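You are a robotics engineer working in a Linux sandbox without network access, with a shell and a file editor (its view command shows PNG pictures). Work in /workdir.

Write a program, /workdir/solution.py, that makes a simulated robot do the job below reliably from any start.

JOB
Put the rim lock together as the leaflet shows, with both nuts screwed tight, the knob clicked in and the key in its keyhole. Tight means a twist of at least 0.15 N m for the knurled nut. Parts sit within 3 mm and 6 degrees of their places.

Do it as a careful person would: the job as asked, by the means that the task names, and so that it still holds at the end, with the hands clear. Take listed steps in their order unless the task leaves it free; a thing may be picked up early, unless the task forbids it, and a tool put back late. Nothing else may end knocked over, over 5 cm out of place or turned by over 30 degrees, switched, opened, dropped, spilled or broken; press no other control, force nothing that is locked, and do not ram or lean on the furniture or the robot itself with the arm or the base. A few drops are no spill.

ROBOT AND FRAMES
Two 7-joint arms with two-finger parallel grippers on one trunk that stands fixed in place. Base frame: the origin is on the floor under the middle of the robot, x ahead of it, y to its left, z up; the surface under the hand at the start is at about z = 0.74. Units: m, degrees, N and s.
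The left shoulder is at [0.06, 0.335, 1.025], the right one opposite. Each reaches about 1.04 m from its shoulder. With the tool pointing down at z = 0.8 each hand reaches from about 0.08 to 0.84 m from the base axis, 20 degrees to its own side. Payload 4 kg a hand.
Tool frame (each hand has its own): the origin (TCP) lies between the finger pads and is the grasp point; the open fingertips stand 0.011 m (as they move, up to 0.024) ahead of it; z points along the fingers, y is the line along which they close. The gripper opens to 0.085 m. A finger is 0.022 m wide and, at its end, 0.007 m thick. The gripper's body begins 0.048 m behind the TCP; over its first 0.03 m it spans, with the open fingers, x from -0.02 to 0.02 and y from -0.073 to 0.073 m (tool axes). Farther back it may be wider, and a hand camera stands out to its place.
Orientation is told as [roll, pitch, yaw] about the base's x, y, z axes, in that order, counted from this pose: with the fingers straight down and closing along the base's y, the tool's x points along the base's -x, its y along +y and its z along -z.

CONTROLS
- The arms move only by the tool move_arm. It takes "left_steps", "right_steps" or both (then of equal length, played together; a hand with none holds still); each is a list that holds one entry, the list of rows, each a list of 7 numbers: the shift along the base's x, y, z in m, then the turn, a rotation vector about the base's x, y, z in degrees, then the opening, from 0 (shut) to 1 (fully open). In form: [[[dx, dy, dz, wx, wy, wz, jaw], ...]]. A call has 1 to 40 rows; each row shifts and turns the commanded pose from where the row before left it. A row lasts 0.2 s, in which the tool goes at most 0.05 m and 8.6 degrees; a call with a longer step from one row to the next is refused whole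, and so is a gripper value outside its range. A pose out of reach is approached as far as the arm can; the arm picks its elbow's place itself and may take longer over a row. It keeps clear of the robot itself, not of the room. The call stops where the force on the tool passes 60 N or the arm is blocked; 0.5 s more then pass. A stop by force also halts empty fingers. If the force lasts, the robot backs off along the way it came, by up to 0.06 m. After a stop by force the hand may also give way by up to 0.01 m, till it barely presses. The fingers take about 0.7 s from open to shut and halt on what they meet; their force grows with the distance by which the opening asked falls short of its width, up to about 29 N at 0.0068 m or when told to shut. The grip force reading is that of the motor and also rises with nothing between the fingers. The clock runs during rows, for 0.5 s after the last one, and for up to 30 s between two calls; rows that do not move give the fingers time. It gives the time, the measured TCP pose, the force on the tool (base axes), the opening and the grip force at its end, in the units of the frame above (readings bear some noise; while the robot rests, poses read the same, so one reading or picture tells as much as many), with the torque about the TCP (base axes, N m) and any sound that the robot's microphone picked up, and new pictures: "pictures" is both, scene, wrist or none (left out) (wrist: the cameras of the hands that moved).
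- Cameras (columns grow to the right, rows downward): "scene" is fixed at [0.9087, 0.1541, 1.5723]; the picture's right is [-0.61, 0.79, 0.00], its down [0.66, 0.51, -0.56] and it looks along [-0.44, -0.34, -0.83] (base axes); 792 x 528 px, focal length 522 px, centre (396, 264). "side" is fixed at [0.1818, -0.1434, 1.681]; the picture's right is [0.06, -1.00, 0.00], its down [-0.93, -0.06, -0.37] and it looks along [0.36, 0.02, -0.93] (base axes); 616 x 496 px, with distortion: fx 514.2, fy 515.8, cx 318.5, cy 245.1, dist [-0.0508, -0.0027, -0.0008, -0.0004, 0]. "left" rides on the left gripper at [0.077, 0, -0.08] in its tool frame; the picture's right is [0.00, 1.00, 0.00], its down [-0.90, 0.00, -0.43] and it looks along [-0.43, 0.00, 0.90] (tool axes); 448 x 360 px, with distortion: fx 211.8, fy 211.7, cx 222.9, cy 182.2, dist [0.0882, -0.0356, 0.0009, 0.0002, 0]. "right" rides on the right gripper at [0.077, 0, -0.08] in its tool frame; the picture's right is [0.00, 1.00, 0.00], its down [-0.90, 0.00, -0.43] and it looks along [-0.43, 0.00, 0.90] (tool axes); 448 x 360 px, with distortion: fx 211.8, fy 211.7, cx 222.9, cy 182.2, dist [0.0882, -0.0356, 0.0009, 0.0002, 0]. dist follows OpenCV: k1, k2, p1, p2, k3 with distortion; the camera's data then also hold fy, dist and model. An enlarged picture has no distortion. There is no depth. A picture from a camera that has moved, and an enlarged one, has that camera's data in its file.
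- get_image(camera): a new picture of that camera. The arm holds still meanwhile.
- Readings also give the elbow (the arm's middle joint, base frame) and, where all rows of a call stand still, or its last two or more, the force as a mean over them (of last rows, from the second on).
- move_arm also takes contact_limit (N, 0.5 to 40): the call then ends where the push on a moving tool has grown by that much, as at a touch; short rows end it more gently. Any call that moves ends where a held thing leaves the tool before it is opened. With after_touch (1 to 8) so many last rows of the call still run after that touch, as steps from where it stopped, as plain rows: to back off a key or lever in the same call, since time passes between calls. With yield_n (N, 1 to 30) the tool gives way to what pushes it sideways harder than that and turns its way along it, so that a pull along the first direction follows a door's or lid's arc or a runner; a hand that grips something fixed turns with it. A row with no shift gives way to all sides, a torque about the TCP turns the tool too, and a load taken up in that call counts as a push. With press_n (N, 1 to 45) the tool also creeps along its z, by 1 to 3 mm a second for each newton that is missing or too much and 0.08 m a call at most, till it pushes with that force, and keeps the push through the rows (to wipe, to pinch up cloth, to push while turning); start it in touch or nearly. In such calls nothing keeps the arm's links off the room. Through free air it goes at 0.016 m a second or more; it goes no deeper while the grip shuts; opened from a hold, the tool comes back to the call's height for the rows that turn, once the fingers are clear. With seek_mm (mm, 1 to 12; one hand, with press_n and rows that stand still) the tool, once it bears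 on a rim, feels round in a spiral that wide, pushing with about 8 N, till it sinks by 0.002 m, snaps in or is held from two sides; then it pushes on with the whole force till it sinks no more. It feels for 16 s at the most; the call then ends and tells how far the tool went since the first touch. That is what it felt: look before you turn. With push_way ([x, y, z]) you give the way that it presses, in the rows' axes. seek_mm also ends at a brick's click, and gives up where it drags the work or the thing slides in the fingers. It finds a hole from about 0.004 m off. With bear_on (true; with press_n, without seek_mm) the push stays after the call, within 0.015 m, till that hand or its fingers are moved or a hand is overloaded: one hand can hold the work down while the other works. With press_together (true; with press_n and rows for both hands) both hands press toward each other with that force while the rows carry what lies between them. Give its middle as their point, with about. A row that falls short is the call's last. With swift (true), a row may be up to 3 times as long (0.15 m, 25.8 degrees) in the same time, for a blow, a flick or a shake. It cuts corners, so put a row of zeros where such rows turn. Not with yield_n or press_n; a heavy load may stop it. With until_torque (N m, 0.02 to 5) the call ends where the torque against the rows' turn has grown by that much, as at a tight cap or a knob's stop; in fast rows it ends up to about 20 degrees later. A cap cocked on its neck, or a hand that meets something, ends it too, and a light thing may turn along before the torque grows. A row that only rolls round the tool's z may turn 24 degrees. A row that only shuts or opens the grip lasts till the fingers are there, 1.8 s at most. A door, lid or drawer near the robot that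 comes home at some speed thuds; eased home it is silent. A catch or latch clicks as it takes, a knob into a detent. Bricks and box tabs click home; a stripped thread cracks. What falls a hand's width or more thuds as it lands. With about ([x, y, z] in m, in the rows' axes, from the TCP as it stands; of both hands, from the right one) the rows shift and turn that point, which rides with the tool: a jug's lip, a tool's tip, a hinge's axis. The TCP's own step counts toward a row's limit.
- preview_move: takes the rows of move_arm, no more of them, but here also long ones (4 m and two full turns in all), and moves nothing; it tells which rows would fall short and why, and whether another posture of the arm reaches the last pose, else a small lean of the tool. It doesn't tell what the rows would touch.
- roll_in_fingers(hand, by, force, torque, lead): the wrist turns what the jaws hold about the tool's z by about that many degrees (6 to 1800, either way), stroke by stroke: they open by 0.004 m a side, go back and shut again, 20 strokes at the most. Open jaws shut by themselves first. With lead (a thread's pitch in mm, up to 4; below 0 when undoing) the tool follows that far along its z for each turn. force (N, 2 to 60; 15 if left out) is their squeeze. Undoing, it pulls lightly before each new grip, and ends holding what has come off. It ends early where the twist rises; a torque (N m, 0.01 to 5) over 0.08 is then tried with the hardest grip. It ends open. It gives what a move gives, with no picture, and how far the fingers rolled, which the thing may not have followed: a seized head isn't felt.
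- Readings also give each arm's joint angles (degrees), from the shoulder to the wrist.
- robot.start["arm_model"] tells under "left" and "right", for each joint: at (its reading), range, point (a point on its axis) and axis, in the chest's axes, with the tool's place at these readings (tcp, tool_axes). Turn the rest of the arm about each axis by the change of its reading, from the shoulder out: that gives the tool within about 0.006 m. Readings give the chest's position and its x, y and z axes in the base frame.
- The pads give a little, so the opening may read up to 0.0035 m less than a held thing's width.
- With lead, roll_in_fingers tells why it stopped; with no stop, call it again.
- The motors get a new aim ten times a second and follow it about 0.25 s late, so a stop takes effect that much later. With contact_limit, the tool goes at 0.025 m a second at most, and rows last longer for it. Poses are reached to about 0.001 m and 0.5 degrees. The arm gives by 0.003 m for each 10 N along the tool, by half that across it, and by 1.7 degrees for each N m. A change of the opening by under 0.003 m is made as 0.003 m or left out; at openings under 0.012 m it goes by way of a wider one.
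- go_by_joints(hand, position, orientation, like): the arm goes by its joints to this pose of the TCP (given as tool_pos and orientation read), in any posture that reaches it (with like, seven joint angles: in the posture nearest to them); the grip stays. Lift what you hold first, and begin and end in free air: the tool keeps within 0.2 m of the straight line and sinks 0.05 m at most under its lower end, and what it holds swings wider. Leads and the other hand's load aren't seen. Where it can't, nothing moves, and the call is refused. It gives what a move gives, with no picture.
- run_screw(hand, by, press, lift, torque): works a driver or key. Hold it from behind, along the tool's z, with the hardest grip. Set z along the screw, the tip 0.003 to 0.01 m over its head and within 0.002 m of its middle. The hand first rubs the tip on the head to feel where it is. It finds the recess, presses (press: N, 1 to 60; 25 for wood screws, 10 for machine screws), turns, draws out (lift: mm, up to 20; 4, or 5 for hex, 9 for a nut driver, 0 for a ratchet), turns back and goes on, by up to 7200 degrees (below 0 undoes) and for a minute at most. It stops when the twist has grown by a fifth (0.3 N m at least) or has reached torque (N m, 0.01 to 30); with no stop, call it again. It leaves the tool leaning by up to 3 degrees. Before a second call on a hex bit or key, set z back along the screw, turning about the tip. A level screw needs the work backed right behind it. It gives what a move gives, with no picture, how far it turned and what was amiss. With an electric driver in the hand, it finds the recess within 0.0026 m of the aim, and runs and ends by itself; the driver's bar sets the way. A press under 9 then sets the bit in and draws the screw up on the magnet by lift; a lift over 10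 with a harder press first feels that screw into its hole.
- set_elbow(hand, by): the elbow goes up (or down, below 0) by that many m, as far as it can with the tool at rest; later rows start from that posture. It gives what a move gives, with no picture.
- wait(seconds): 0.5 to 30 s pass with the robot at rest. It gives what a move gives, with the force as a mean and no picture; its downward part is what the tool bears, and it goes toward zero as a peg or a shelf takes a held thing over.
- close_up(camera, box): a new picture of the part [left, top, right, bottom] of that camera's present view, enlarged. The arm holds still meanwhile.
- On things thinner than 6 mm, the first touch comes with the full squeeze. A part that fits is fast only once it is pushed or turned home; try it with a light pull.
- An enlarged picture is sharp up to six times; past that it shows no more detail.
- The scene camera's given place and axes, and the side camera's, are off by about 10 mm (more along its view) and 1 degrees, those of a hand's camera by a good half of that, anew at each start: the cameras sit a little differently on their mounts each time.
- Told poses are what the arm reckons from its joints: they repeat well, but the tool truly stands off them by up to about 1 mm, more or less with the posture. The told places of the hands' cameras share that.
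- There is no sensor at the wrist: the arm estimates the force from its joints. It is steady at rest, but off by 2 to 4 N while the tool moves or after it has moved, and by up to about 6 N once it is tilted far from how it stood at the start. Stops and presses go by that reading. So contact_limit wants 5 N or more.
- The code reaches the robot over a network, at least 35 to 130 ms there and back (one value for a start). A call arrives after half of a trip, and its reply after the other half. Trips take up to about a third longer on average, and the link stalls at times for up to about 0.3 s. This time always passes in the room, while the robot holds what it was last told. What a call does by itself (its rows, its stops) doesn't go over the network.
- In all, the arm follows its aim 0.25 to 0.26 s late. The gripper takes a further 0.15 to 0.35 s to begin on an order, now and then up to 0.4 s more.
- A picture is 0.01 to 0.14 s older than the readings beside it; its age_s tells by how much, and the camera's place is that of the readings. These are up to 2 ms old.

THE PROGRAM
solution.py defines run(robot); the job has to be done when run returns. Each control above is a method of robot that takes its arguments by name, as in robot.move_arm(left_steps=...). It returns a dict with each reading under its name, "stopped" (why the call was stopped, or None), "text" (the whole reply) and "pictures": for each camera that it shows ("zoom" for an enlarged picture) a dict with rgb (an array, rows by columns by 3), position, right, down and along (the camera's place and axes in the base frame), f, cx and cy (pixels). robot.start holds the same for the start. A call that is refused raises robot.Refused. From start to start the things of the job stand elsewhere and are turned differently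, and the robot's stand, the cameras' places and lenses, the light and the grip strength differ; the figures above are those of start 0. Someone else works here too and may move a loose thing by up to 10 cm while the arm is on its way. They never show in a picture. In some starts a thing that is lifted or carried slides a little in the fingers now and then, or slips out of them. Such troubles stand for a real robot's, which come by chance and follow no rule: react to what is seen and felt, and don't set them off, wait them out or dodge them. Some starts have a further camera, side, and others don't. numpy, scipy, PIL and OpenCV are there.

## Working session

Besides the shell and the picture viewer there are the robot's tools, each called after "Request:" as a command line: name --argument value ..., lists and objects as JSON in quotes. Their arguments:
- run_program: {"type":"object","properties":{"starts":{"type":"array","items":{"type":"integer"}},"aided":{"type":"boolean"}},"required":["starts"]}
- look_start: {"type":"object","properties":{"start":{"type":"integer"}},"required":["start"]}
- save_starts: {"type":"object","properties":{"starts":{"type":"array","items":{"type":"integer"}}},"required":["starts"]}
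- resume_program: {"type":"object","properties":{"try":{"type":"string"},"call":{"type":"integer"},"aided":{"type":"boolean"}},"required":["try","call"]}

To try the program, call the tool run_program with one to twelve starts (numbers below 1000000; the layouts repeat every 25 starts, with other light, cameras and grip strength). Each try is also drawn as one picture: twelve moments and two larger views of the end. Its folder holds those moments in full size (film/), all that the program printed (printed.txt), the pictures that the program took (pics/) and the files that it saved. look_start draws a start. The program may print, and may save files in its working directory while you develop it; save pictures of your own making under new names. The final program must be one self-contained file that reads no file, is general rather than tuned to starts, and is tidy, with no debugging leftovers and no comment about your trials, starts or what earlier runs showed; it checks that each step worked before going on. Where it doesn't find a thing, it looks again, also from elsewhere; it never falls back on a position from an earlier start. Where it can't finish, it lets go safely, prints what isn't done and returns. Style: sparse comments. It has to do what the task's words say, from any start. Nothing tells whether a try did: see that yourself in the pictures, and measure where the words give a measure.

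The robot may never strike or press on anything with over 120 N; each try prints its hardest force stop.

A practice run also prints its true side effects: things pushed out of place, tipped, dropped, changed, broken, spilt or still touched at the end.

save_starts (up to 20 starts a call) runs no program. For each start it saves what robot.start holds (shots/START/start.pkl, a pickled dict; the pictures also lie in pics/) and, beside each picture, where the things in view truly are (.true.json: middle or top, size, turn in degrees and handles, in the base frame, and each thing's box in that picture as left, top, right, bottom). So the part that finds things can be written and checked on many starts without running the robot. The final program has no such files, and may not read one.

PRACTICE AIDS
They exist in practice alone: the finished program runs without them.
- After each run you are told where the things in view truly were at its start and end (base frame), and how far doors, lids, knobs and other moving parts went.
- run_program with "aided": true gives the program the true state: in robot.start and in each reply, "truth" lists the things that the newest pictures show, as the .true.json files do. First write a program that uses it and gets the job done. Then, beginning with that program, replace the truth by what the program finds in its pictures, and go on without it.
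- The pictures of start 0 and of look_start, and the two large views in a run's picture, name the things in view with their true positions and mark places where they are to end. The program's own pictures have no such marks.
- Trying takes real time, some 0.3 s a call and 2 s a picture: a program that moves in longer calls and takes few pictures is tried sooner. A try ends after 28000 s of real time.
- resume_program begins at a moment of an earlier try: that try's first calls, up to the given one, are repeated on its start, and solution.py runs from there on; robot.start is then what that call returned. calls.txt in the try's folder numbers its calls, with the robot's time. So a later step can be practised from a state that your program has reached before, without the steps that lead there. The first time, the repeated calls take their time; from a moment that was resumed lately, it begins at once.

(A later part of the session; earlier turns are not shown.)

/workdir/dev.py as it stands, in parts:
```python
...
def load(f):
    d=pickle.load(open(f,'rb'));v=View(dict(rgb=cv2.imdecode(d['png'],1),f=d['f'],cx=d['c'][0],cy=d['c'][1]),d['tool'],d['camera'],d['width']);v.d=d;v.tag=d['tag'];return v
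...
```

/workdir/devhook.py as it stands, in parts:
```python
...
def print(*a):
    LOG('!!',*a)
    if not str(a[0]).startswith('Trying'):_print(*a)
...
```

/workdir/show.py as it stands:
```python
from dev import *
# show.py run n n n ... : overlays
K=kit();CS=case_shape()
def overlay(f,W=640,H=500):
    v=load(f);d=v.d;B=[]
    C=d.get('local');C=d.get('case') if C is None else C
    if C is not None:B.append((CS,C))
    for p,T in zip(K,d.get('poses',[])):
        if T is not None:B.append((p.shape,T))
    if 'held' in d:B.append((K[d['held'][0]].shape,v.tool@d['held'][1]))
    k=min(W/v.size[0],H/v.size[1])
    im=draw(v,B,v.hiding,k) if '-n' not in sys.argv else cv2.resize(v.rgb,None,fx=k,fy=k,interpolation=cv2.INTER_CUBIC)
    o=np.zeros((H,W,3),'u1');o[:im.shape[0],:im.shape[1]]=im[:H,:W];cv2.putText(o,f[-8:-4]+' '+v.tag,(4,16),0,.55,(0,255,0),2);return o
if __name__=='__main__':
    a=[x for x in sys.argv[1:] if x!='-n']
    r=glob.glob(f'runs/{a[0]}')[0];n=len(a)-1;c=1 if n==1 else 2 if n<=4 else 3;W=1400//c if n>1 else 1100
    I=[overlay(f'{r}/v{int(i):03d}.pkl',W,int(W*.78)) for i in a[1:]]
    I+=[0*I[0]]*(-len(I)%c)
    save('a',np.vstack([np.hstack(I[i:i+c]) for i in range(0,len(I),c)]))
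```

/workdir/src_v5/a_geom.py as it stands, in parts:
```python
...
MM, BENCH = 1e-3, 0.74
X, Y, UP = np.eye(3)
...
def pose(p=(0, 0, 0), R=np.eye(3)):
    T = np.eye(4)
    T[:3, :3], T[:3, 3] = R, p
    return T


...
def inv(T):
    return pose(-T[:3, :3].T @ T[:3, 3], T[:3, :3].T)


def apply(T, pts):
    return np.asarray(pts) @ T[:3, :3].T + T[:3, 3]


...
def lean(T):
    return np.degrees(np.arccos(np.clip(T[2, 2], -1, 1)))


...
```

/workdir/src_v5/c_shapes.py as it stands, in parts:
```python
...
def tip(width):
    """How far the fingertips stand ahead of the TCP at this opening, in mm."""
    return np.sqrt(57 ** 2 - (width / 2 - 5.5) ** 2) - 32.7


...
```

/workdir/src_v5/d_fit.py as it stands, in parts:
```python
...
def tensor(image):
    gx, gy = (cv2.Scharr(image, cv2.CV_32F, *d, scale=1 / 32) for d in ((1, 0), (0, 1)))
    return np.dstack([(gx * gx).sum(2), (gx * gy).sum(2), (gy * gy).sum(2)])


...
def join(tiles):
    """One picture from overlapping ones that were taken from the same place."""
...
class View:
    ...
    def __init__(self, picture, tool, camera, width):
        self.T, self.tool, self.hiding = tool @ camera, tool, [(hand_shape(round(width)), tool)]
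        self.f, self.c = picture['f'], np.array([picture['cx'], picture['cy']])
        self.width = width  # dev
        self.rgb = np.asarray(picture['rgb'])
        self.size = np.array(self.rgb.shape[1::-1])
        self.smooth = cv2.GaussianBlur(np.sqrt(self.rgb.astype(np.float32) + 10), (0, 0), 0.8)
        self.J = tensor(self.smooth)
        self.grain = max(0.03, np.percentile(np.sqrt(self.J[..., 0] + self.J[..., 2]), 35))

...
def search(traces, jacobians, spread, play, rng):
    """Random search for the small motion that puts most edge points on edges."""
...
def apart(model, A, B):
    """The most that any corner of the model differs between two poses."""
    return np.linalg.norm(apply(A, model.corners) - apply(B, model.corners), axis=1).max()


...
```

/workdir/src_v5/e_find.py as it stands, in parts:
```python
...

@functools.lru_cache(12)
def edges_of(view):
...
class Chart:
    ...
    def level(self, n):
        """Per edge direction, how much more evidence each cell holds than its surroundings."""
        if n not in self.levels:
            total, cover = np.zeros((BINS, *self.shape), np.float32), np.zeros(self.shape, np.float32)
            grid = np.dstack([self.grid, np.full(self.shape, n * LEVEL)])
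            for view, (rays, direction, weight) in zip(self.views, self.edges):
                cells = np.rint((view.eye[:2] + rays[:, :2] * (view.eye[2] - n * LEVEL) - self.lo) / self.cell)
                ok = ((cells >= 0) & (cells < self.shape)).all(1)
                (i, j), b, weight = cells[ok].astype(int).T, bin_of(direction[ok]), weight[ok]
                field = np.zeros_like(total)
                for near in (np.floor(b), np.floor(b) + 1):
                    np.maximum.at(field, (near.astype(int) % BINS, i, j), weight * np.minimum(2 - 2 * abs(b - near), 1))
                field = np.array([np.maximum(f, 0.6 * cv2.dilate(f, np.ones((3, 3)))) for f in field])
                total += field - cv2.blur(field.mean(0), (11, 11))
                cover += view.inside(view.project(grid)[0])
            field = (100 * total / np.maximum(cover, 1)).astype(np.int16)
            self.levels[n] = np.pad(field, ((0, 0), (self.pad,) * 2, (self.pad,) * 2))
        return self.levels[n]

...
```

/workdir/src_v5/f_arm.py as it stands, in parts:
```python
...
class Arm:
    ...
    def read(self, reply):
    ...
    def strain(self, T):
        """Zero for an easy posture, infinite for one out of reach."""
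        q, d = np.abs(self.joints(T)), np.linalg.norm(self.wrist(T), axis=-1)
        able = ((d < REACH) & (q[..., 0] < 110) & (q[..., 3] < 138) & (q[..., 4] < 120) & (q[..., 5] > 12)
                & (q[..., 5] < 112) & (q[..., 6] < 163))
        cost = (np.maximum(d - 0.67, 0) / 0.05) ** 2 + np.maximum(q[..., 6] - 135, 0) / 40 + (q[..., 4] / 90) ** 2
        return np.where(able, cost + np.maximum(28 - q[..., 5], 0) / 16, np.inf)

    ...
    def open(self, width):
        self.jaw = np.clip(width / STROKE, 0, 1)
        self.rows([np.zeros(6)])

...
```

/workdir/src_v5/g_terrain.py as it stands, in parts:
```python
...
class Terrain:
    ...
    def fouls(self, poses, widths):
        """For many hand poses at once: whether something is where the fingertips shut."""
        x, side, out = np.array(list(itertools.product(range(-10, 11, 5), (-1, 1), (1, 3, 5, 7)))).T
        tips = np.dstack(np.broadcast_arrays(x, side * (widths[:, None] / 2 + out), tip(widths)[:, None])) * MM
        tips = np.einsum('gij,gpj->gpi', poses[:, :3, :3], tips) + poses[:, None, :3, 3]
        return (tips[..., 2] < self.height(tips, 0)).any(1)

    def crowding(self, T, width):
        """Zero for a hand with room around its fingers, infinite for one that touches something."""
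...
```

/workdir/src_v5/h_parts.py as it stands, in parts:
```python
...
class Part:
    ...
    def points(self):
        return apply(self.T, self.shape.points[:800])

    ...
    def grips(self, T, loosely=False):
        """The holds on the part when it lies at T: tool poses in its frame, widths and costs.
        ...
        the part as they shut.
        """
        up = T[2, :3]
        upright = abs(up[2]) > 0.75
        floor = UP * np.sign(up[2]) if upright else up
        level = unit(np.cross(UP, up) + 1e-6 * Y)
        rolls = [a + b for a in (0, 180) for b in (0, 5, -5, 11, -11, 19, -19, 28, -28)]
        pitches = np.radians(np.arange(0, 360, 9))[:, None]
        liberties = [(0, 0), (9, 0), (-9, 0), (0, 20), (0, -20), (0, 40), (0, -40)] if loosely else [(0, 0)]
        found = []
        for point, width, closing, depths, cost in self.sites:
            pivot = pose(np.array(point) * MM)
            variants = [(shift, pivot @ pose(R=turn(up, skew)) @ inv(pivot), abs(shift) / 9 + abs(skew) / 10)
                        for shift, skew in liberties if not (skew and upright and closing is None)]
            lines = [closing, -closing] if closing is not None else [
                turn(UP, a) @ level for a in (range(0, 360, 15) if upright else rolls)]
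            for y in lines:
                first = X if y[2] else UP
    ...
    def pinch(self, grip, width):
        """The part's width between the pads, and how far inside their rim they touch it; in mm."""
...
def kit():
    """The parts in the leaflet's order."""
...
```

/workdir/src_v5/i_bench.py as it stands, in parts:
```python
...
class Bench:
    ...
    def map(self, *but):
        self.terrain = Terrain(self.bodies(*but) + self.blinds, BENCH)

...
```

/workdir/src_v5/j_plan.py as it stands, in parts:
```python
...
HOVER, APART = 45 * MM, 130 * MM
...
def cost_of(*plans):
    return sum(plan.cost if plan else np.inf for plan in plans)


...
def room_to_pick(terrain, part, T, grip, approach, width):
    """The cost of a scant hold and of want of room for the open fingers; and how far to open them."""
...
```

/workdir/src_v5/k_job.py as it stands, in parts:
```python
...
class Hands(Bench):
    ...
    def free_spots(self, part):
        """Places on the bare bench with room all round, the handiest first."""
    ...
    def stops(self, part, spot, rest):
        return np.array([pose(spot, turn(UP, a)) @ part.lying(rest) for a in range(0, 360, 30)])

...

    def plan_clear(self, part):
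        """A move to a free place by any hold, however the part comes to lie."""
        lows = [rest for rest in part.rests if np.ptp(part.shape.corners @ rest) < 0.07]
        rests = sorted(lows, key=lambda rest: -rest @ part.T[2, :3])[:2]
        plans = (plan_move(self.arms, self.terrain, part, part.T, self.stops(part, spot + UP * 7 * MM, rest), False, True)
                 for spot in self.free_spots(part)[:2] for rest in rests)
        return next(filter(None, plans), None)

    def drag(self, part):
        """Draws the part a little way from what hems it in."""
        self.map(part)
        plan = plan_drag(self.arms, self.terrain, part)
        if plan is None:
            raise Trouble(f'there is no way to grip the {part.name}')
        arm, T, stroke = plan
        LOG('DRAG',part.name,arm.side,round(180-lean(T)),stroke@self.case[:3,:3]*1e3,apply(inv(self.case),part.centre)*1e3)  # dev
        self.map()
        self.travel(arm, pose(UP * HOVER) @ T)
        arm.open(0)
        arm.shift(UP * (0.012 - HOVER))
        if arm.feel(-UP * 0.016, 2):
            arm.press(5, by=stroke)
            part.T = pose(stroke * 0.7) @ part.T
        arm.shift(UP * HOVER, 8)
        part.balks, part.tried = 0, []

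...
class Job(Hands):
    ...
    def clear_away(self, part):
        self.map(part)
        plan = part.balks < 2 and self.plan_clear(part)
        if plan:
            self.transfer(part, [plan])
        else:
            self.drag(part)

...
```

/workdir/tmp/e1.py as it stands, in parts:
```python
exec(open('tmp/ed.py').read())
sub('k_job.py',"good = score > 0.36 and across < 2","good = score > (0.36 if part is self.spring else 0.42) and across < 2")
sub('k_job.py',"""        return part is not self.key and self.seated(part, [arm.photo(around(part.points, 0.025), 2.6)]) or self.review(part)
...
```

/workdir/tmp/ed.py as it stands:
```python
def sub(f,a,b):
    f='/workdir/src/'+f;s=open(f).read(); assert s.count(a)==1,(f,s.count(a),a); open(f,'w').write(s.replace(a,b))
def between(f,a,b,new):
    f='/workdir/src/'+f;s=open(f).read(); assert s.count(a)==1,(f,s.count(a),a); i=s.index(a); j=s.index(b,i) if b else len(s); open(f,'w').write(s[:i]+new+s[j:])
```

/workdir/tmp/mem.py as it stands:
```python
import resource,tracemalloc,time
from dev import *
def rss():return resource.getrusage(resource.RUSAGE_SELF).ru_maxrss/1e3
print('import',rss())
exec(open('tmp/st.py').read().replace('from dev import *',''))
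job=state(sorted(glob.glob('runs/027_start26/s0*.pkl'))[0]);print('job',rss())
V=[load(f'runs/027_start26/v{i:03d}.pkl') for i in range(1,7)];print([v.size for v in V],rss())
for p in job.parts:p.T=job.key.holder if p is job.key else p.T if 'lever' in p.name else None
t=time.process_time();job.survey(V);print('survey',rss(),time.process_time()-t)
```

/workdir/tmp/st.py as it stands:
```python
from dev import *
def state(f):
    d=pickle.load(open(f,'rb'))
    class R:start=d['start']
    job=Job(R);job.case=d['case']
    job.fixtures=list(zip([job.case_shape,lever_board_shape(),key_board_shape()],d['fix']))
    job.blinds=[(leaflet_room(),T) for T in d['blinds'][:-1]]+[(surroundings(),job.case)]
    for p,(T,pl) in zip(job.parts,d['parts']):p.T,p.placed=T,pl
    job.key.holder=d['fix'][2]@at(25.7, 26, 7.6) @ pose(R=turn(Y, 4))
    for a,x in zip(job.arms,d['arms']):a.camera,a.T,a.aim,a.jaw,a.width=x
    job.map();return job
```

```bash
cd /workdir && export OMP_NUM_THREADS=1 OPENBLAS_NUM_THREADS=1; ./py show.py 027_start35 64 65 68 69 ; cat tmp/mc2.py
```

```text
from tmp.mc import *
# every part in every rest, earlier parts placed
def simulate(b,p,n=7):
    out=[]
    b.locate=lambda p:0
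    def transfer(p,plans,final=False):
        for q in plans:
            out.append('%s%s:%s %.1f w%.0f+%.0f t%d/%d s%d %s>%s'%('' if final else '=' if plans[1:] else '~',p.name[-5:],q.arm.side[0],q.cost,q.width,q.opening-q.width,180-lean(p.T@q.approach),180-lean(q.target@q.grip),angle(inv(q.grip)@q.approach),(1e3*apply(q.grip,UP*tip(q.width)*MM)).round().astype(int),q.target[2,:3].round(1)+0));p.T=q.target
        b.map(p);p.T=b.terrain.rest(p.shape,p.T)
    def drag(p):
        b.map(p);plan=plan_drag(b.arms,b.terrain,p)
        if plan is None:raise Trouble('no drag')
        out.append('DRAG %s %s t%d'%(p.name[-5:],(plan[2]@b.case[:3,:3]*1e3).round(),180-lean(plan[1])));p.T=pose(plan[2])@p.T
    b.transfer=transfer;b.drag=drag
    for _ in range(n):
        try:plan=b.plan_or_prepare(p)
        except Trouble as e:out.append('FAIL %s %s'%(e,apply(inv(b.case),p.centre)*1e3));plan=0;break
        if plan:transfer(p,plan,final=True);break
    if plan is None:out.append('FAIL loop')
    return out
def one(seed,i,k,inside=False):
    r=np.random.default_rng(seed*100+i);b=scatter(seed)
    for p in b.parts[:i]:p.T=b.case@p.goal;p.placed=True
    p=b.parts[i];b.map(p)
    for _ in range(3000):
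        u,v=(r.uniform(-70,70),r.uniform(-48,48)) if inside else (r.uniform(-230,230),r.uniform(-200,110))
        p.T=pose(R=turn(UP,r.uniform(0,360)));p.T=pose(b.spot(u,v)+UP*FLOOR*MM*inside,turn(UP,r.uniform(0,360)))@p.lying(p.rests[k])
        if b.terrain.gap(p.points,0 if inside else 2)>-2e-4:break
    else:return ['no room']
    return ['(%.0f,%.0f)'%(u,v)]+simulate(b,p)
if __name__=='__main__':
  seed=int(sys.argv[1]);inside=sys.argv[2]=='in'
  for i in map(int,sys.argv[3:]):
    for k in range(len(K:=kit()[i].rests)):
        if i==10 and k==0:continue
        t=time.time();o=one(seed,i,k,inside);print(seed,i,K[k].round(1)+0,' | '.join(o),'%.0fs'%(time.time()-t),flush=True)
```

View /workdir/tmp/a.png

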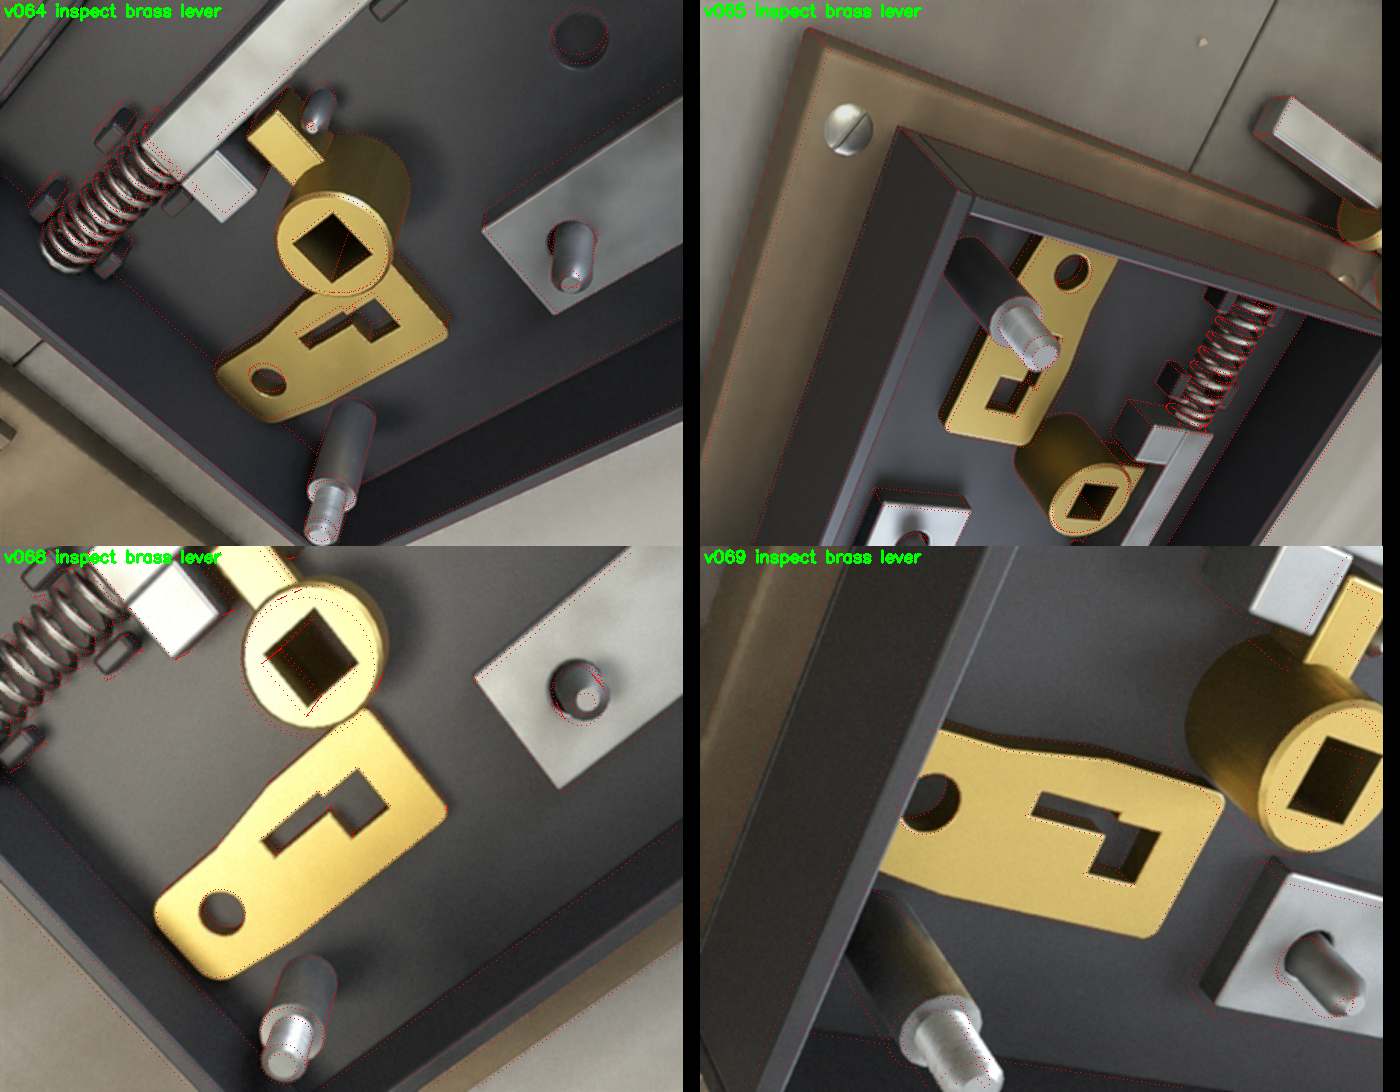

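```bash
cd /workdir && for d in runs/021_* runs/026_* runs/027_*; do [ -f $d/log.txt ] && python3 - $d <<'E'
import sys,re
L=open(sys.argv[1]+'/log.txt').read().split('\n')
for i,l in enumerate(L):
    if 'left the tool' in l:
        prev=next((x for x in L[i::-1] if ' inspect ' in x and 'moved' in x),'')
        nm=re.search(r'inspect (\w+ ?[a-z]*) [\d.]+ (\[.*?\])',prev)
        nx=[x for x in L[i:i+200] if ' inspect ' in x and 'moved' in x and float(re.search(r' (-?[\d.]+) \[',x).group(1))>0.4]
        n2=nx and re.search(r'inspect (\w+ ?[a-z]*) [\d.]+ (\[.*?\]).* up (\[.*?\])',nx[0])
        print(sys.argv[1][5:],'swing' if 'swing' in l else re.search(r'row \d+',l).group(0),nm.group(1),nm.group(2),'->',n2 and n2.groups())
E
done
```

```text
021_start1 swing door knob [ 99.16 -14.82  15.22] -> ('latch bolt', '[ 158.67 -123.14    7.88]', '[-0.01  0.08  1.  ]')
021_start1 swing door knob [ 118.61 -210.15   15.18] -> ('door knob', '[ 182.43 -110.14   15.41]', '[ 0.68 -0.68  0.28]')
021_start11 row 2 lock cover [-158.2  -168.53    7.43] -> ('lock cover', '[-172.97 -165.38    7.54]', '[0. 0. 1.]')
021_start11 swing lock cover [-158.2  -168.53    7.43] -> ('lock cover', '[-172.97 -165.38    7.54]', '[0. 0. 1.]')
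021_start3 row 4 latch spring [-226.33  122.46    5.68] -> ('latch bolt', '[-12.2  -85.8    7.66]', '[-0.    0.02  1.  ]')
021_start3 row 5 door key [28.1  -3.17 44.21] -> []
021_start5 swing latch bolt [ 261.54 -180.07    7.35] -> ('latch bolt', '[ 186.22 -104.89    5.91]', '[ 0.03  0.01 -1.  ]')
021_start5 row 5 follower [ 239.41 -130.11   10.42] -> ('follower', '[ 238.53 -132.21   10.39]', '[-0. -0.  1.]')
021_start8 swing follower [ -84.17 -178.02   10.28] -> ('follower', '[ -79.27 -150.82   10.25]', '[-0. -0.  1.]')
026_start10 swing brass lever [-189.38  -38.92   19.2 ] -> ('brass lever', '[-154.17  -49.73   14.35]', '[-0.    0.5   0.87]')
026_start3 row 3 latch spring [-226.44  122.98    5.55] -> ('latch bolt', '[-12.06 -85.47   7.79]', '[-0.   -0.01  1.  ]')
026_start3 row 4 latch bolt [-12.06 -85.47   7.79] -> ('latch bolt', '[-11.96 -86.99   7.55]', '[-0.   -0.01  1.  ]')
026_start3 swing follower [-27.72 135.33  10.68] -> ('follower', '[-23.51  92.87  10.72]', '[-0.  0.  1.]')
026_start3 swing follower [-23.51  92.87  10.72] -> ('follower', '[-20.91  33.21  34.81]', '[-0.63  0.24  0.74]')
026_start5 row 5 latch bolt [ 261.77 -180.31    7.29] -> ('latch bolt', '[ 264.88 -181.14    7.15]', '[-0.    0.01  1.  ]')
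026_start8 row 5 door knob [-142.69  137.41   15.38] -> ('door knob', '[-143.07  147.99   15.37]', '[0.92 0.27 0.3 ]')
027_start25 row 5 follower [ 74.6  -95.4   10.42] -> ('follower', '[ 74.33 -94.96  10.38]', '[0.01 0.   1.  ]')
027_start25 row 4 follower [ 241.19 -130.77    7.63] -> ('follower', '[ 240.4  -151.23    7.63]', '[ 0.95 -0.31  0.  ]')
027_start25 row 4 dead bolt [  35.55 -135.46    7.38] -> ('dead bolt', '[  35.33 -136.1     7.21]', '[0.01 0.01 1.  ]')
027_start34 row 4 lock cover [-156.01 -153.05    7.31] -> ('lock cover', '[-155.35 -153.19    7.25]', '[0. 0. 1.]')
027_start34 swing knurled nut [75.03 66.7   9.35] -> ('knurled nut', '[ 86.77 -52.38  12.79]', '[ 1.   -0.02 -0.01]')
027_start34 swing knurled nut [ 86.79 -52.52  12.78] -> ('knurled nut', '[ 142.45 -130.62    6.9 ]', '[ 0.01  0.   -1.  ]')
027_start34 row 5 door key [193.8   26.15  43.45] -> ('door key', '[194.56  24.91  43.75]', '[-0.12  0.05  0.99]')
027_start35 swing follower [-21.35 130.46  10.49] -> ('follower', '[-18.13 117.7   10.56]', '[-0.01 -0.01  1.  ]')
027_start35 swing dead bolt [  99.57 -181.86    7.38] -> ('dead bolt', '[ 71.07 -86.95  17.24]', '[-0.13 -0.99 -0.01]')
027_start36 row 3 latch spring [96.93 49.96  5.62] -> ('latch spring', '[93.86 49.72  5.32]', '[-0.96 -0.28  0.  ]')
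027_start36 row 3 latch spring [93.86 49.72  5.32] -> ('latch bolt', '[ 174.55 -151.76    7.49]', '[-0.    0.01  1.  ]')
```

```bash
cd /workdir && export OMP_NUM_THREADS=1 OPENBLAS_NUM_THREADS=1; grep -E "SAVE follower|inspect foll|ASIDE|PLAN foll" runs/027_start25/log.txt | grep -v ERR | cut -c1-180; cat tmp/mc.py
```

```text
  97 == SAVE follower call 226 clock 317.6 344.4
  98  inspect follower 0.78 [ 74.6  -95.4   10.42] moved [ 0.24  0.16 -0.01] up [0. 0. 1.] fall 0.1
  98 PLAN follower right 1.8 open 17.8 26.8 tilts 9 9 skew 0 tip [-0.01  0.76 13.72] to [-24.06   6.65  21.95] [0. 0. 1.]
  98 == SAVE follower call 241 clock 317.6 375.0
  99  inspect follower 0.73 [ 74.33 -94.96  10.38] moved [0.59 0.23 0.09] up [0.01 0.   1.  ] fall 0.1
  99 PLAN follower right 2.0 open 17.8 26.8 tilts 9 9 skew 0 tip [ 0.41  0.63 13.72] to [-24.06   6.65  21.95] [0. 0. 1.]
  99 == SAVE follower call 263 clock 317.6 412.8
 104  inspect follower 0.67 [ -0.97 -33.67  26.89] moved [  0.16   9.02 -16.17] up [ 0.71  0.7  -0.  ] fall 0.2
 111  inspect follower 0.64 [ -1.   -33.89  27.14] moved [-0.22  0.03  0.25] up [ 0.71  0.71 -0.  ] fall 0.4
 123 ASIDE follower right 9.9 open 20.3 29.1 tilts 18 46 skew 20 tip [-4.94  6.91 10.15] to [ 240.   -130.     14.49] [ 0.95 -0.32  0.  ]
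 123 == SAVE follower call 297 clock 317.6 494.5
 126  inspect follower 0.71 [ 241.19 -130.77    7.63] moved [-0.29 -1.58 -5.53] up [ 0.95 -0.31 -0.  ] fall 0.1
 131 ASIDE follower right 8.1 open 17.8 26.8 tilts 45 45 skew 0 tip [ 2.16 -0.7   9.6 ] to [ 240.   -130.     10.18] [0. 0. 1.]
 131 == SAVE follower call 318 clock 317.6 545.6
 135  inspect follower 0.68 [ 240.4  -151.23    7.63] moved [-20.88  -0.66  -2.58] up [ 0.95 -0.31  0.  ] fall 0.1
 139  inspect follower 0.72 [ 240.46 -151.26    7.71] moved [-0.03 -0.06  0.08] up [ 0.95 -0.31  0.  ] fall 0.2
 154 ASIDE follower right 1.7 open 20.3 29.3 tilts 0 1 skew 0 tip [-5.65  1.84 10.15] to [ 240.   -130.     14.49] [ 0.95 -0.32  0.  ]
 154 == SAVE follower call 352 clock 317.6 624.1
 158  inspect follower 0.73 [ 239.95 -129.97    7.66] moved [-0.12 -0.11 -0.16] up [ 0.95 -0.3  -0.  ] fall 0.1
 176 ASIDE follower right 1.7 open 20.3 29.3 tilts 0 1 skew 0 tip [-5.65  1.84 10.15] to [ 240.   -130.     14.49] [ 0.95 -0.32  0.  ]
 176 == SAVE follower call 379 clock 317.6 696.1
 180  inspect follower 0.7 [ 239.99 -129.89    7.67] moved [ 0.12 -0.11 -0.66] up [ 0.95 -0.3   0.01] fall 0.1
 199 ASIDE follower right 2.1 open 17.8 26.8 tilts 18 18 skew 0 tip [-2.49  0.79 25.37] to [ 240.   -130.     14.49] [ 0.95 -0.32  0.  ]
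 199 == SAVE follower call 408 clock 317.6 759.7
 204  inspect follower 0.7 [ 239.62 -129.9     7.63] moved [ 0.07 -0.07 -0.46] up [ 0.95 -0.3  -0.  ] fall 0.1
 223 ASIDE follower right 2.8 open 20.3 29.3 tilts 0 1 skew 0 tip [-5.65  1.83 10.15] to [ 240.   -130.     14.49] [ 0.95 -0.32  0.  ]
 224 == SAVE follower call 435 clock 317.6 826.3
 230  inspect follower 0.72 [ 239.43 -130.35    7.63] moved [-0.02 -0.15 -0.38] up [ 0.95 -0.3  -0.  ] fall 0.1
 246 ASIDE follower right 2.9 open 20.3 29.3 tilts 1 1 skew 0 tip [-5.61  1.82 10.15] to [ 240.   -130.     14.49] [ 0.95 -0.32  0.  ]
 246 == SAVE follower call 462 clock 317.6 892.2
 250  inspect follower 0.69 [ 239.81 -129.9     7.64] moved [-0.16 -0.06 -0.51] up [ 0.95 -0.3   0.  ] fall 0.1
 264 ASIDE follower right 3.3 open 17.8 26.8 tilts 18 18 skew 0 tip [-2.49  0.79 25.34] to [ 240.   -130.     14.49] [ 0.95 -0.32  0.  ]
 265 == SAVE follower call 491 clock 317.6 950.6
 268  inspect follower 0.7 [ 240.05 -130.32    7.68] moved [ 0.06 -0.28 -0.38] up [ 0.95 -0.3  -0.01] fall 0.1
 282 ASIDE follower right 3.3 open 17.8 26.8 tilts 18 18 skew 0 tip [-2.41  1.01 25.08] to [ 240.   -130.     14.49] [ 0.95 -0.32  0.  ]
 282 == SAVE follower call 518 clock 317.6 1015.4
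 286  inspect follower 0.72 [ 240.23 -130.39    7.59] moved [ 0.1  -0.5  -0.59] up [ 0.95 -0.31  0.  ] fall 0.1
 291 ASIDE follower right 8.3 open 17.8 26.8 tilts 45 45 skew 0 tip [ 2.17 -0.71  9.64] to [ 240.   -130.     10.18] [0. 0. 1.]
 291 == SAVE follower call 549 clock 317.6 1072.7
 292  inspect follower 0.76 [ 240.15 -130.79   10.31] moved [-0.29 -0.29 -1.32] up [0. 0. 1.] fall 0.1
 292 PLAN follower right 2.3 open 17.8 26.8 tilts 9 9 skew 0 tip [-0.57  0.49 13.72] to [-24.06   6.65  21.95] [0. 0. 1.]
from dev import *
import time
LOGS=[]
def LOG(*a):LOGS.append(' '.join(map(str,a)))
import dev;dev.LOG=LOG
def scatter(seed):
    r=np.random.default_rng(seed);b=layout(seed%12);C0=b.case
    x,y=[(0.557,-.14),(0.557,-.09),(.557,.01),(.557,.06),(.607,-.14),(.607,.01),(.657,.01),(.657,-.09),(.707,-.14),(.657,.06),(.607,-.04)][r.integers(11)]
    D=pose([x,y,BENCH],turn(UP,-90))@inv(C0)
    b.case=D@C0;b.fixtures=[(m,D@T) for m,T in b.fixtures];b.blinds=[(m,D@T) for m,T in b.blinds]
    for p in b.parts:
        keep='lever' in p.name or 'key' in p.name
        p.holder=p.T=D@p.T if keep else None
    for p in sorted(b.parts,key=lambda p:-p.shape.radius):
        if p.T is not None:continue
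        b.map()
        while 1:
            u,v=r.uniform(-265,265),r.uniform(-235,145)
            if p is b.cover and v>-100:continue
            p.T=pose(R=turn(UP,r.uniform(0,360)));P=pose(b.spot(u,v),turn(UP,r.uniform(0,360)))@p.lying(p.rests[0]);p.T=P
            if np.hypot(*p.centre[:2])>.85:continue
            h=b.terrain.height(p.points,2)
            if b.terrain.gap(p.points,2)>-2e-4:break
            if np.ptp(h)<1e-3 and h.max()<BENCH+.016:p.T=pose(UP*(h.max()-BENCH))@P;break
    return b
def trial(b,show=True,only=None):
    out=[];b.locate=lambda p:0
    def transfer(p,plan,final):
        out.append('%s%s:%s %.1f w%.0f+%.0f t%d/%d s%d'%('' if final else '~',p.name,plan.arm.side[0],plan.cost,plan.width,plan.opening-plan.width,180-lean(p.T@plan.approach),180-lean(plan.target@plan.grip),angle(inv(plan.grip)@plan.approach)) if plan.cost>7 or not final else '')
        p.T=plan.target
        if not final and max(p.rests@p.T[2,:3])<.97 and not p.rolls and p is not b.key:p.T=pose(p.centre*[1,1,0]+UP*BENCH)@p.lying(UP)
    b.transfer=transfer
    for p in b.parts:
        for k in range(6):
            try:plan=b.plan_or_prepare(p)
            except Trouble as e:out.append('FAIL %s %s base %s'%(e,apply(inv(b.case),p.centre)*1e3,p.centre));plan=0;break
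            if plan:transfer(p,plan,True);break
        if plan is None:out.append('FAIL loop '+p.name)
        p.T=b.case@p.goal;p.placed=True
    return [o for o in out if o]
if __name__=='__main__':
  for seed in range(int(sys.argv[1]),int(sys.argv[2])):
    import gc;gc.collect();t=time.time();b=scatter(seed);print(seed,' | '.join(trial(b)),'%.0fs'%(time.time()-t),flush=True)
```

```bash
cd /workdir && export OMP_NUM_THREADS=1 OPENBLAS_NUM_THREADS=1; cat > tmp/f1.py <<'E'
exec(open('tmp/st.py').read())
import time
job=state('runs/027_start25/s0352.pkl');p=job.follower
F=sorted(glob.glob('runs/027_start25/v*.pkl'))
V=[d for d in (pickle.load(open(f,'rb')) for f in F) if d['tag']=='inspect follower']
for d in V[5::2]:
    p.T=d['poses'][2];job.map(p)
    print(apply(inv(job.case),p.centre)*1e3,p.T[2,:3],'heading',np.degrees(np.arctan2(p.T[1,2],p.T[0,2])),'low',(p.points[:,2].min()-BENCH)*1e3)
    spot=job.free_spots(p)[0];stops=job.stops(p,spot,p.rests[0])
    g,a,w,c=p.grips(p.T)
    ups=np.einsum('i,gij->gj',stops[0][2,:3],g[:,:3,:3]);ok=(-ups[:,2]>np.cos(np.radians(56)))&(abs(ups[:,1])<.85)
    foul=job.terrain.fouls(p.T@g,w)|job.terrain.fouls(p.T@a,w+3)
    st=np.array([np.maximum(arm.strain(p.T@g),arm.strain(p.T@g@pose(-UP*HOVER))) for arm in job.arms])
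    print('  n',len(g),'placeable',ok.sum(),'unfouled',(ok&~foul).sum(),'reach',(ok&~foul&np.isfinite(st)).sum(1))
    for k in np.flatnonzero(ok&~foul&np.isfinite(st).any(0))[:8]:
        print('    ',apply(g[k],UP*tip(w[k])*MM)*1e3,w[k],round(180-lean(p.T@g[k])),p.pinch(g[k],w[k]),room_to_pick(job.terrain,p,p.T,g[k],a[k],w[k]),job.terrain.crowding(stops[0]@g[k],w[k]+.5))
E
./py tmp/f1.py 2>&1 | head -80
```

```text
[ -0.971 -33.673  26.886] [ 0.715  0.699 -0.003] heading 56.151806018906484 low 14.62938037311834
  n 956 placeable 200 unfouled 0 reach [0 0]
[ -0.999 -33.891  27.135] [ 0.708  0.706 -0.002] heading 56.234544374866076 low 14.850580864950725
  n 956 placeable 200 unfouled 0 reach [0 0]
[ 241.192 -130.767    7.629] [ 0.952 -0.307 -0.003] heading 74.13063104123003 low 0.11186851587796642
  n 956 placeable 200 unfouled 112 reach [106  98]
     [ 2.749 -0.888  2.297] 17.8 54 (np.float64(36.66598384618539), np.float64(2.4923333800686205)) (inf, 0) inf
     [ 1.688 -0.546  3.003] 17.8 45 (np.float64(36.66598384618539), np.float64(2.4644563226691822)) (inf, 0) inf
     [ 0.445 -0.144  3.768] 17.8 36 (np.float64(36.66598384618539), np.float64(1.7460406985072723)) (inf, 0) inf
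     [ 2.794 -0.64   2.285] 17.8 54 (np.float64(36.95454894852168), np.float64(3.5849451604409595)) (inf, 0) inf
     [ 1.707 -0.391  2.998] 17.8 45 (np.float64(36.95454894852168), np.float64(3.5975962405743402)) (inf, 0) inf
     [ 0.434 -0.099  3.771] 17.8 36 (np.float64(36.95454894852168), np.float64(3.037176078048148)) (inf, 0) inf
     [ 2.64  -1.116  2.285] 17.8 54 (np.float64(36.09836846725383), np.float64(1.2185056652097863)) (inf, 0) inf
     [ 1.613 -0.682  2.998] 17.8 45 (np.float64(36.09836846725383), np.float64(1.3830393685722768)) (inf, 0) inf
[ 240.4   -151.229    7.634] [ 0.952 -0.306  0.001] heading -175.7855201996017 low 0.12760869374295325
  n 956 placeable 200 unfouled 114 reach [20  0]
     [ 2.771 -0.333  2.274] 17.8 55 (np.float64(36.92711291704461), np.float64(4.976290074384516)) (inf, 0) inf
     [ 1.656 -0.199  3.008] 17.8 46 (np.float64(36.92711291704461), np.float64(5.005257364662096)) (inf, 0) inf
     [ 0.35  -0.042  3.81 ] 17.8 37 (np.float64(36.92711291704461), np.float64(4.6390760058478655)) (inf, 0) inf
     [ 0.35  -0.042  3.81 ] 17.8 37 (np.float64(36.92711291705159), np.float64(4.6390760057991365)) (inf, 0) inf
     [ 1.656 -0.199  3.008] 17.8 46 (np.float64(36.92711291705159), np.float64(5.00525736461876)) (inf, 0) inf
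     [ 2.771 -0.333  2.274] 17.8 55 (np.float64(36.92711291705159), np.float64(4.976290074335737)) (inf, 0) inf
     [ 2.266 -0.272  8.502] 17.8 55 (np.float64(36.92711291704461), np.float64(1.0336196847124732)) (inf, 0) 0.0
     [ 3.277 -0.393  9.046] 17.8 55 (np.float64(36.92711291704461), np.float64(-0.004349995432935572)) (inf, 0) 0.0
[ 240.464 -151.257    7.713] [ 0.949 -0.314  0.003] heading -175.61214469409217 low 0.23360328258181795
  n 956 placeable 200 unfouled 120 reach [24  0]
     [ 2.774 -0.355  2.288] 17.8 55 (np.float64(36.94342794881824), np.float64(4.862186943524195)) (inf, 0) inf
     [ 1.656 -0.212  3.018] 17.8 46 (np.float64(36.94342794881824), np.float64(4.895921736818682)) (inf, 0) inf
     [ 0.348 -0.045  3.821] 17.8 37 (np.float64(36.94342794881824), np.float64(4.518325815961973)) (inf, 0) inf
     [ 0.348 -0.045  3.821] 17.8 37 (np.float64(36.943427948824294), np.float64(4.518325815913226)) (inf, 0) inf
     [ 1.656 -0.212  3.018] 17.8 46 (np.float64(36.943427948824294), np.float64(4.895921736775339)) (inf, 0) inf
     [ 2.774 -0.355  2.288] 17.8 55 (np.float64(36.943427948824294), np.float64(4.862186943475385)) (inf, 0) inf
     [ 2.27  -0.291  8.517] 17.8 55 (np.float64(36.94342794881824), np.float64(0.9345347840426648)) (inf, 0) 0.0
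     [ 3.278 -0.42   9.058] 17.8 55 (np.float64(36.94342794881824), np.float64(-0.10108193538697918)) (inf, 0) 0.0
[ 239.951 -129.966    7.663] [ 0.953 -0.304 -0.003] heading -168.41698590548393 low 0.13104012062958859
  n 956 placeable 200 unfouled 112 reach [0 0]
[ 239.987 -129.889    7.666] [ 0.953 -0.303  0.005] heading -168.54071135526587 low 0.11183916982093756
  n 956 placeable 200 unfouled 116 reach [0 0]
[ 239.62  -129.9      7.632] [ 0.953 -0.304 -0.003] heading -168.42004820162063 low 0.09389656231340027
  n 956 placeable 200 unfouled 112 reach [0 0]
[ 239.428 -130.348    7.628] [ 0.954 -0.301 -0.002] heading -168.53388797737912 low 0.08770194631757544
  n 956 placeable 200 unfouled 112 reach [0 0]
[ 239.814 -129.903    7.643] [ 0.953 -0.304  0.004] heading -168.30908052532916 low 0.10318057810154713
  n 956 placeable 200 unfouled 116 reach [0 0]
[ 240.047 -130.319    7.682] [ 0.953 -0.303 -0.006] heading -168.5818084986565 low 0.11986185767831614
  n 956 placeable 200 unfouled 112 reach [0 0]
[ 240.23  -130.389    7.586] [ 0.95  -0.313  0.004] heading -108.07227961545874 low 0.09509805400886862
  n 956 placeable 200 unfouled 112 reach [ 0 94]
     [ 2.765 -0.911  2.355] 17.8 54 (np.float64(36.63700873431912), np.float64(2.422033297048916)) (inf, 0) inf
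     [ 1.693 -0.558  3.045] 17.8 45 (np.float64(36.63700873431912), np.float64(2.355025220650532)) (inf, 0) inf
     [ 0.44  -0.145  3.814] 17.8 36 (np.float64(36.63700873431912), np.float64(1.6392123578199929)) (inf, 0) inf
     [ 2.812 -0.662  2.343] 17.8 54 (np.float64(36.94413067873616), np.float64(3.462025635304318)) (inf, 0) inf
     [ 1.713 -0.403  3.041] 17.8 45 (np.float64(36.94413067873616), np.float64(3.4873175998812016)) (inf, 0) inf
     [ 0.428 -0.101  3.817] 17.8 36 (np.float64(36.94413067873616), np.float64(2.929518635485387)) (inf, 0) inf
     [ 2.654 -1.14   2.343] 17.8 54 (np.float64(36.05105703140376), np.float64(1.1496701171205892)) (inf, 0) inf
     [ 1.617 -0.694  3.041] 17.8 45 (np.float64(36.05105703140376), np.float64(1.2744614924461253)) (inf, 0) inf
[ 240.15  -130.788   10.306] [0.003 0.002 1.   ] heading -55.950498992151985 low 0.09012188200674398
  n 1274 placeable 1274 unfouled 1274 reach [190 899]
     [ 8.     5.444 14.899] 17.8 54 (np.float64(33.17046552728777), np.float64(-0.59949109978567)) (inf, 0) inf
     [ 7.423  5.051 13.778] 17.8 45 (np.float64(30.626646854362697), np.float64(-0.44467718322253447)) (inf, 0) inf
     [ 6.789  4.62  12.466] 17.8 36 (np.float64(30.626646854362697), np.float64(-0.4615731689256215)) (inf, 0) inf
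     [ 5.725  3.896 10.994] 17.8 27 (np.float64(33.17046552728777), np.float64(-0.5186140040069951)) (inf, 0) inf
     [3.509 2.388 9.399] 17.8 18 (np.float64(33.80642019551903), np.float64(0.19969742967829873)) (inf, 0) 0.0
     [0.56  0.381 7.721] 17.8 9 (np.float64(33.80642019551903), np.float64(1.8086946286377312)) (inf, 0) 0.0
     [0. 0. 6.] 17.8 0 (np.float64(33.80642019551903), np.float64(3.705619765881493)) (inf, 0) 0.0
     [-0.56  -0.381  7.721] 17.8 9 (np.float64(33.80642019551903), np.float64(3.5764174399505686)) (inf, 0) 0.0
```

```bash
cd /workdir && cat > tmp/e2.py <<'E'
exec(open('tmp/ed.py').read())
sub('d_fit.py',"""        self.smooth = cv2.GaussianBlur(np.sqrt(self.rgb.astype(np.float32) + 10), (0, 0), 0.8)
        self.J = tensor(self.smooth)
""","""        self.J = tensor(cv2.GaussianBlur(np.sqrt(self.rgb.astype(np.float32) + 10), (0, 0), 0.8))
""")
sub('e_find.py',"@functools.lru_cache(12)","@functools.lru_cache(6)")
sub('e_find.py',".astype(np.int16)\n            self.levels",".clip(-127, 127).astype(np.int8)\n            self.levels")
sub('h_parts.py',"""        liberties = [(0, 0), (9, 0), (-9, 0), (0, 20), (0, -20), (0, 40), (0, -40)] if loosely else [(0, 0)]
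""","""        liberties = [(0, 0)]
        if loosely:
            liberties += [(s * shift, s * skew) for s in (1, -1) for shift, skew in (
                (3, 0), (6, 0), (9, 0), (12, 0), (0, 10), (0, 20), (0, 40), (5, 14), (5, -14))]
""")
between('k_job.py','    def plan_clear(self, part):','    def drag(self, part):','''    def plan_clear(self, part, ahead=False):
        """A move to a free place by any hold, however the part comes to lie; looking ahead, so that it can be righted."""
        move = functools.partial(plan_move, self.arms, self.terrain, part)
        lows = [rest for rest in part.rests if np.ptp(part.shape.corners @ rest) < 0.07]
        for spot in self.free_spots(part)[:2]:
            for rest in sorted(lows, key=lambda rest: -rest @ part.T[2, :3])[:2]:
                stops = self.stops(part, spot, rest)
                stops = stops[[apart(part.shape, T, part.T) > 1.5 * part.shape.radius for T in stops]]
                plan = move(part.T, pose(UP * 7 * MM) @ stops, False, True)
                if plan and ahead:
                    righted = self.stops(part, spot, part.rests[0])
                    stops = stops[[cost_of(move(T, righted, False)) < 10 for T in stops]]
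                    plan = move(part.T, pose(UP * 7 * MM) @ stops, False, True) or plan
                if plan:
                    return plan
        return None

''')
sub('k_job.py',"plan = part.balks < 2 and self.plan_clear(part)","plan = part.balks < 2 and self.plan_clear(part, ahead=True)")
E
python3 tmp/e2.py; export OMP_NUM_THREADS=1 OPENBLAS_NUM_THREADS=1; ./py tmp/mem.py 2>&1 | tail -1 &
cat > tmp/mc3.py <<'E'
from tmp.mc2 import *
# in-case drops
for seed in range(int(sys.argv[1]),int(sys.argv[2])):
  for i in map(int,sys.argv[3:]):
    K=kit()[i].rests;k=np.random.default_rng([seed,i]).choice(len(K)) if i not in(0,) else 0
    t=time.time();o=one(seed,i,k,True);print(seed,i,K[k].round(1)+0,' | '.join(x if 'DRAG' in x or 'FAIL' in x or x[0]=='(' else x[:15] for x in o),'%.0fs'%(time.time()-t),flush=True)
E
timeout 550 ./py tmp/mc3.py 0 4 0 2 4 5; wait
```

```text
0 0 [1. 0. 0.] (44,40) | ~pring:l 14.0 w | pring:l 1.4 w10 49s
0 2 [ 0.  0. -1.] (-33,-19) | =lower:l 5.1 w1 | =lower:r 1.4 w1 | lower:l 2.1 w18 14s
survey 344.76 66.207869656
0 4 [0. 0. 1.] (-35,-23) | DRAG lever [-7.  7.  0.] t0 | DRAG lever [ 4. -9. -0.] t0 | DRAG lever [-4.  9.  0.] t0 | DRAG lever [ 4. -9. -0.] t0 | DRAG lever [-4.  9.  0.] t0 | DRAG lever [ 4. -9. -0.] t0 | DRAG lever [-4.  9.  0.] t0 | FAIL loop 65s
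0 5 [ 0.  0. -1.] (27,2) | DRAG lever [-9.  4.  0.] t0 | DRAG lever [ 9. -4. -0.] t0 | DRAG lever [-9.  4.  0.] t0 | DRAG lever [ 9. -4. -0.] t0 | DRAG lever [-9.  4.  0.] t0 | DRAG lever [ 9. -4. -0.] t0 | DRAG lever [-9.  4.  0.] t0 | FAIL loop 54s
1 0 [1. 0. 0.] (18,8) | pring:l 2.5 w10 1s
1 2 [-0.9 -0.3  0. ] (26,-3) | ~lower:l 10.9 w | lower:l 2.2 w18 7s
1 4 [ 0.  0. -1.] (-36,-17) | DRAG lever [-10.   0.  -0.] t0 | ~lever:r 10.7 w | =lever:r 4.3 w2 | =lever:l 3.1 w4 | lever:r 3.7 w20 12s
1 5 [ 0.  0. -1.] (-42,-23) | DRAG lever [-4.  9. -0.] t0 | DRAG lever [ 4. -9.  0.] t0 | DRAG lever [-4.  9. -0.] t0 | DRAG lever [ 4. -9.  0.] t0 | DRAG lever [-4.  9. -0.] t0 | DRAG lever [ 4. -9.  0.] t0 | DRAG lever [-4.  9. -0.] t0 | FAIL loop 59s
2 0 [1. 0. 0.] (10,5) | pring:l 4.5 w10 1s
2 2 [-0.9 -0.3  0. ] (-22,-5) | ~lower:r 10.9 w | lower:l 2.2 w18 8s
2 4 [ 0.  0. -1.] (-28,-27) | DRAG lever [-14.  14.  -0.] t0 | ~lever:l 8.1 w4 | =lever:l 4.3 w2 | =lever:r 3.1 w4 | lever:l 3.7 w20 17s
2 5 [ 0.  0. -1.] (-50,-14) | DRAG lever [ 9. -4.  0.] t0 | DRAG lever [-7.  7. -0.] t0 | DRAG lever [ 7. -7.  0.] t0 | DRAG lever [-7.  7. -0.] t0 | DRAG lever [ 7. -7.  0.] t0 | DRAG lever [-7.  7. -0.] t0 | DRAG lever [ 7. -7.  0.] t0 | FAIL loop 59s
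3 0 [1. 0. 0.] (24,6) | pring:r 3.3 w10 1s
3 2 [ 0.  0. -1.] (-43,-24) | ~lower:r 2.6 w1 | =lower:l 4.6 w1 | =lower:r 1.5 w1 | lower:r 2.0 w18 39s
3 4 [0. 0. 1.] (27,7) | DRAG lever [-9. -4. -0.] t0 | DRAG lever [10. -0.  0.] t0 | DRAG lever [-10.   0.  -0.] t0 | DRAG lever [10. -0.  0.] t0 | DRAG lever [-10.   0.  -0.] t0 | DRAG lever [10. -0.  0.] t0 | DRAG lever [-10.   0.  -0.] t0 | FAIL loop 53s
3 5 [0. 0. 1.] (-35,-18) | ~lever:r 15.7 w | lever:r 3.8 w20 6s
```

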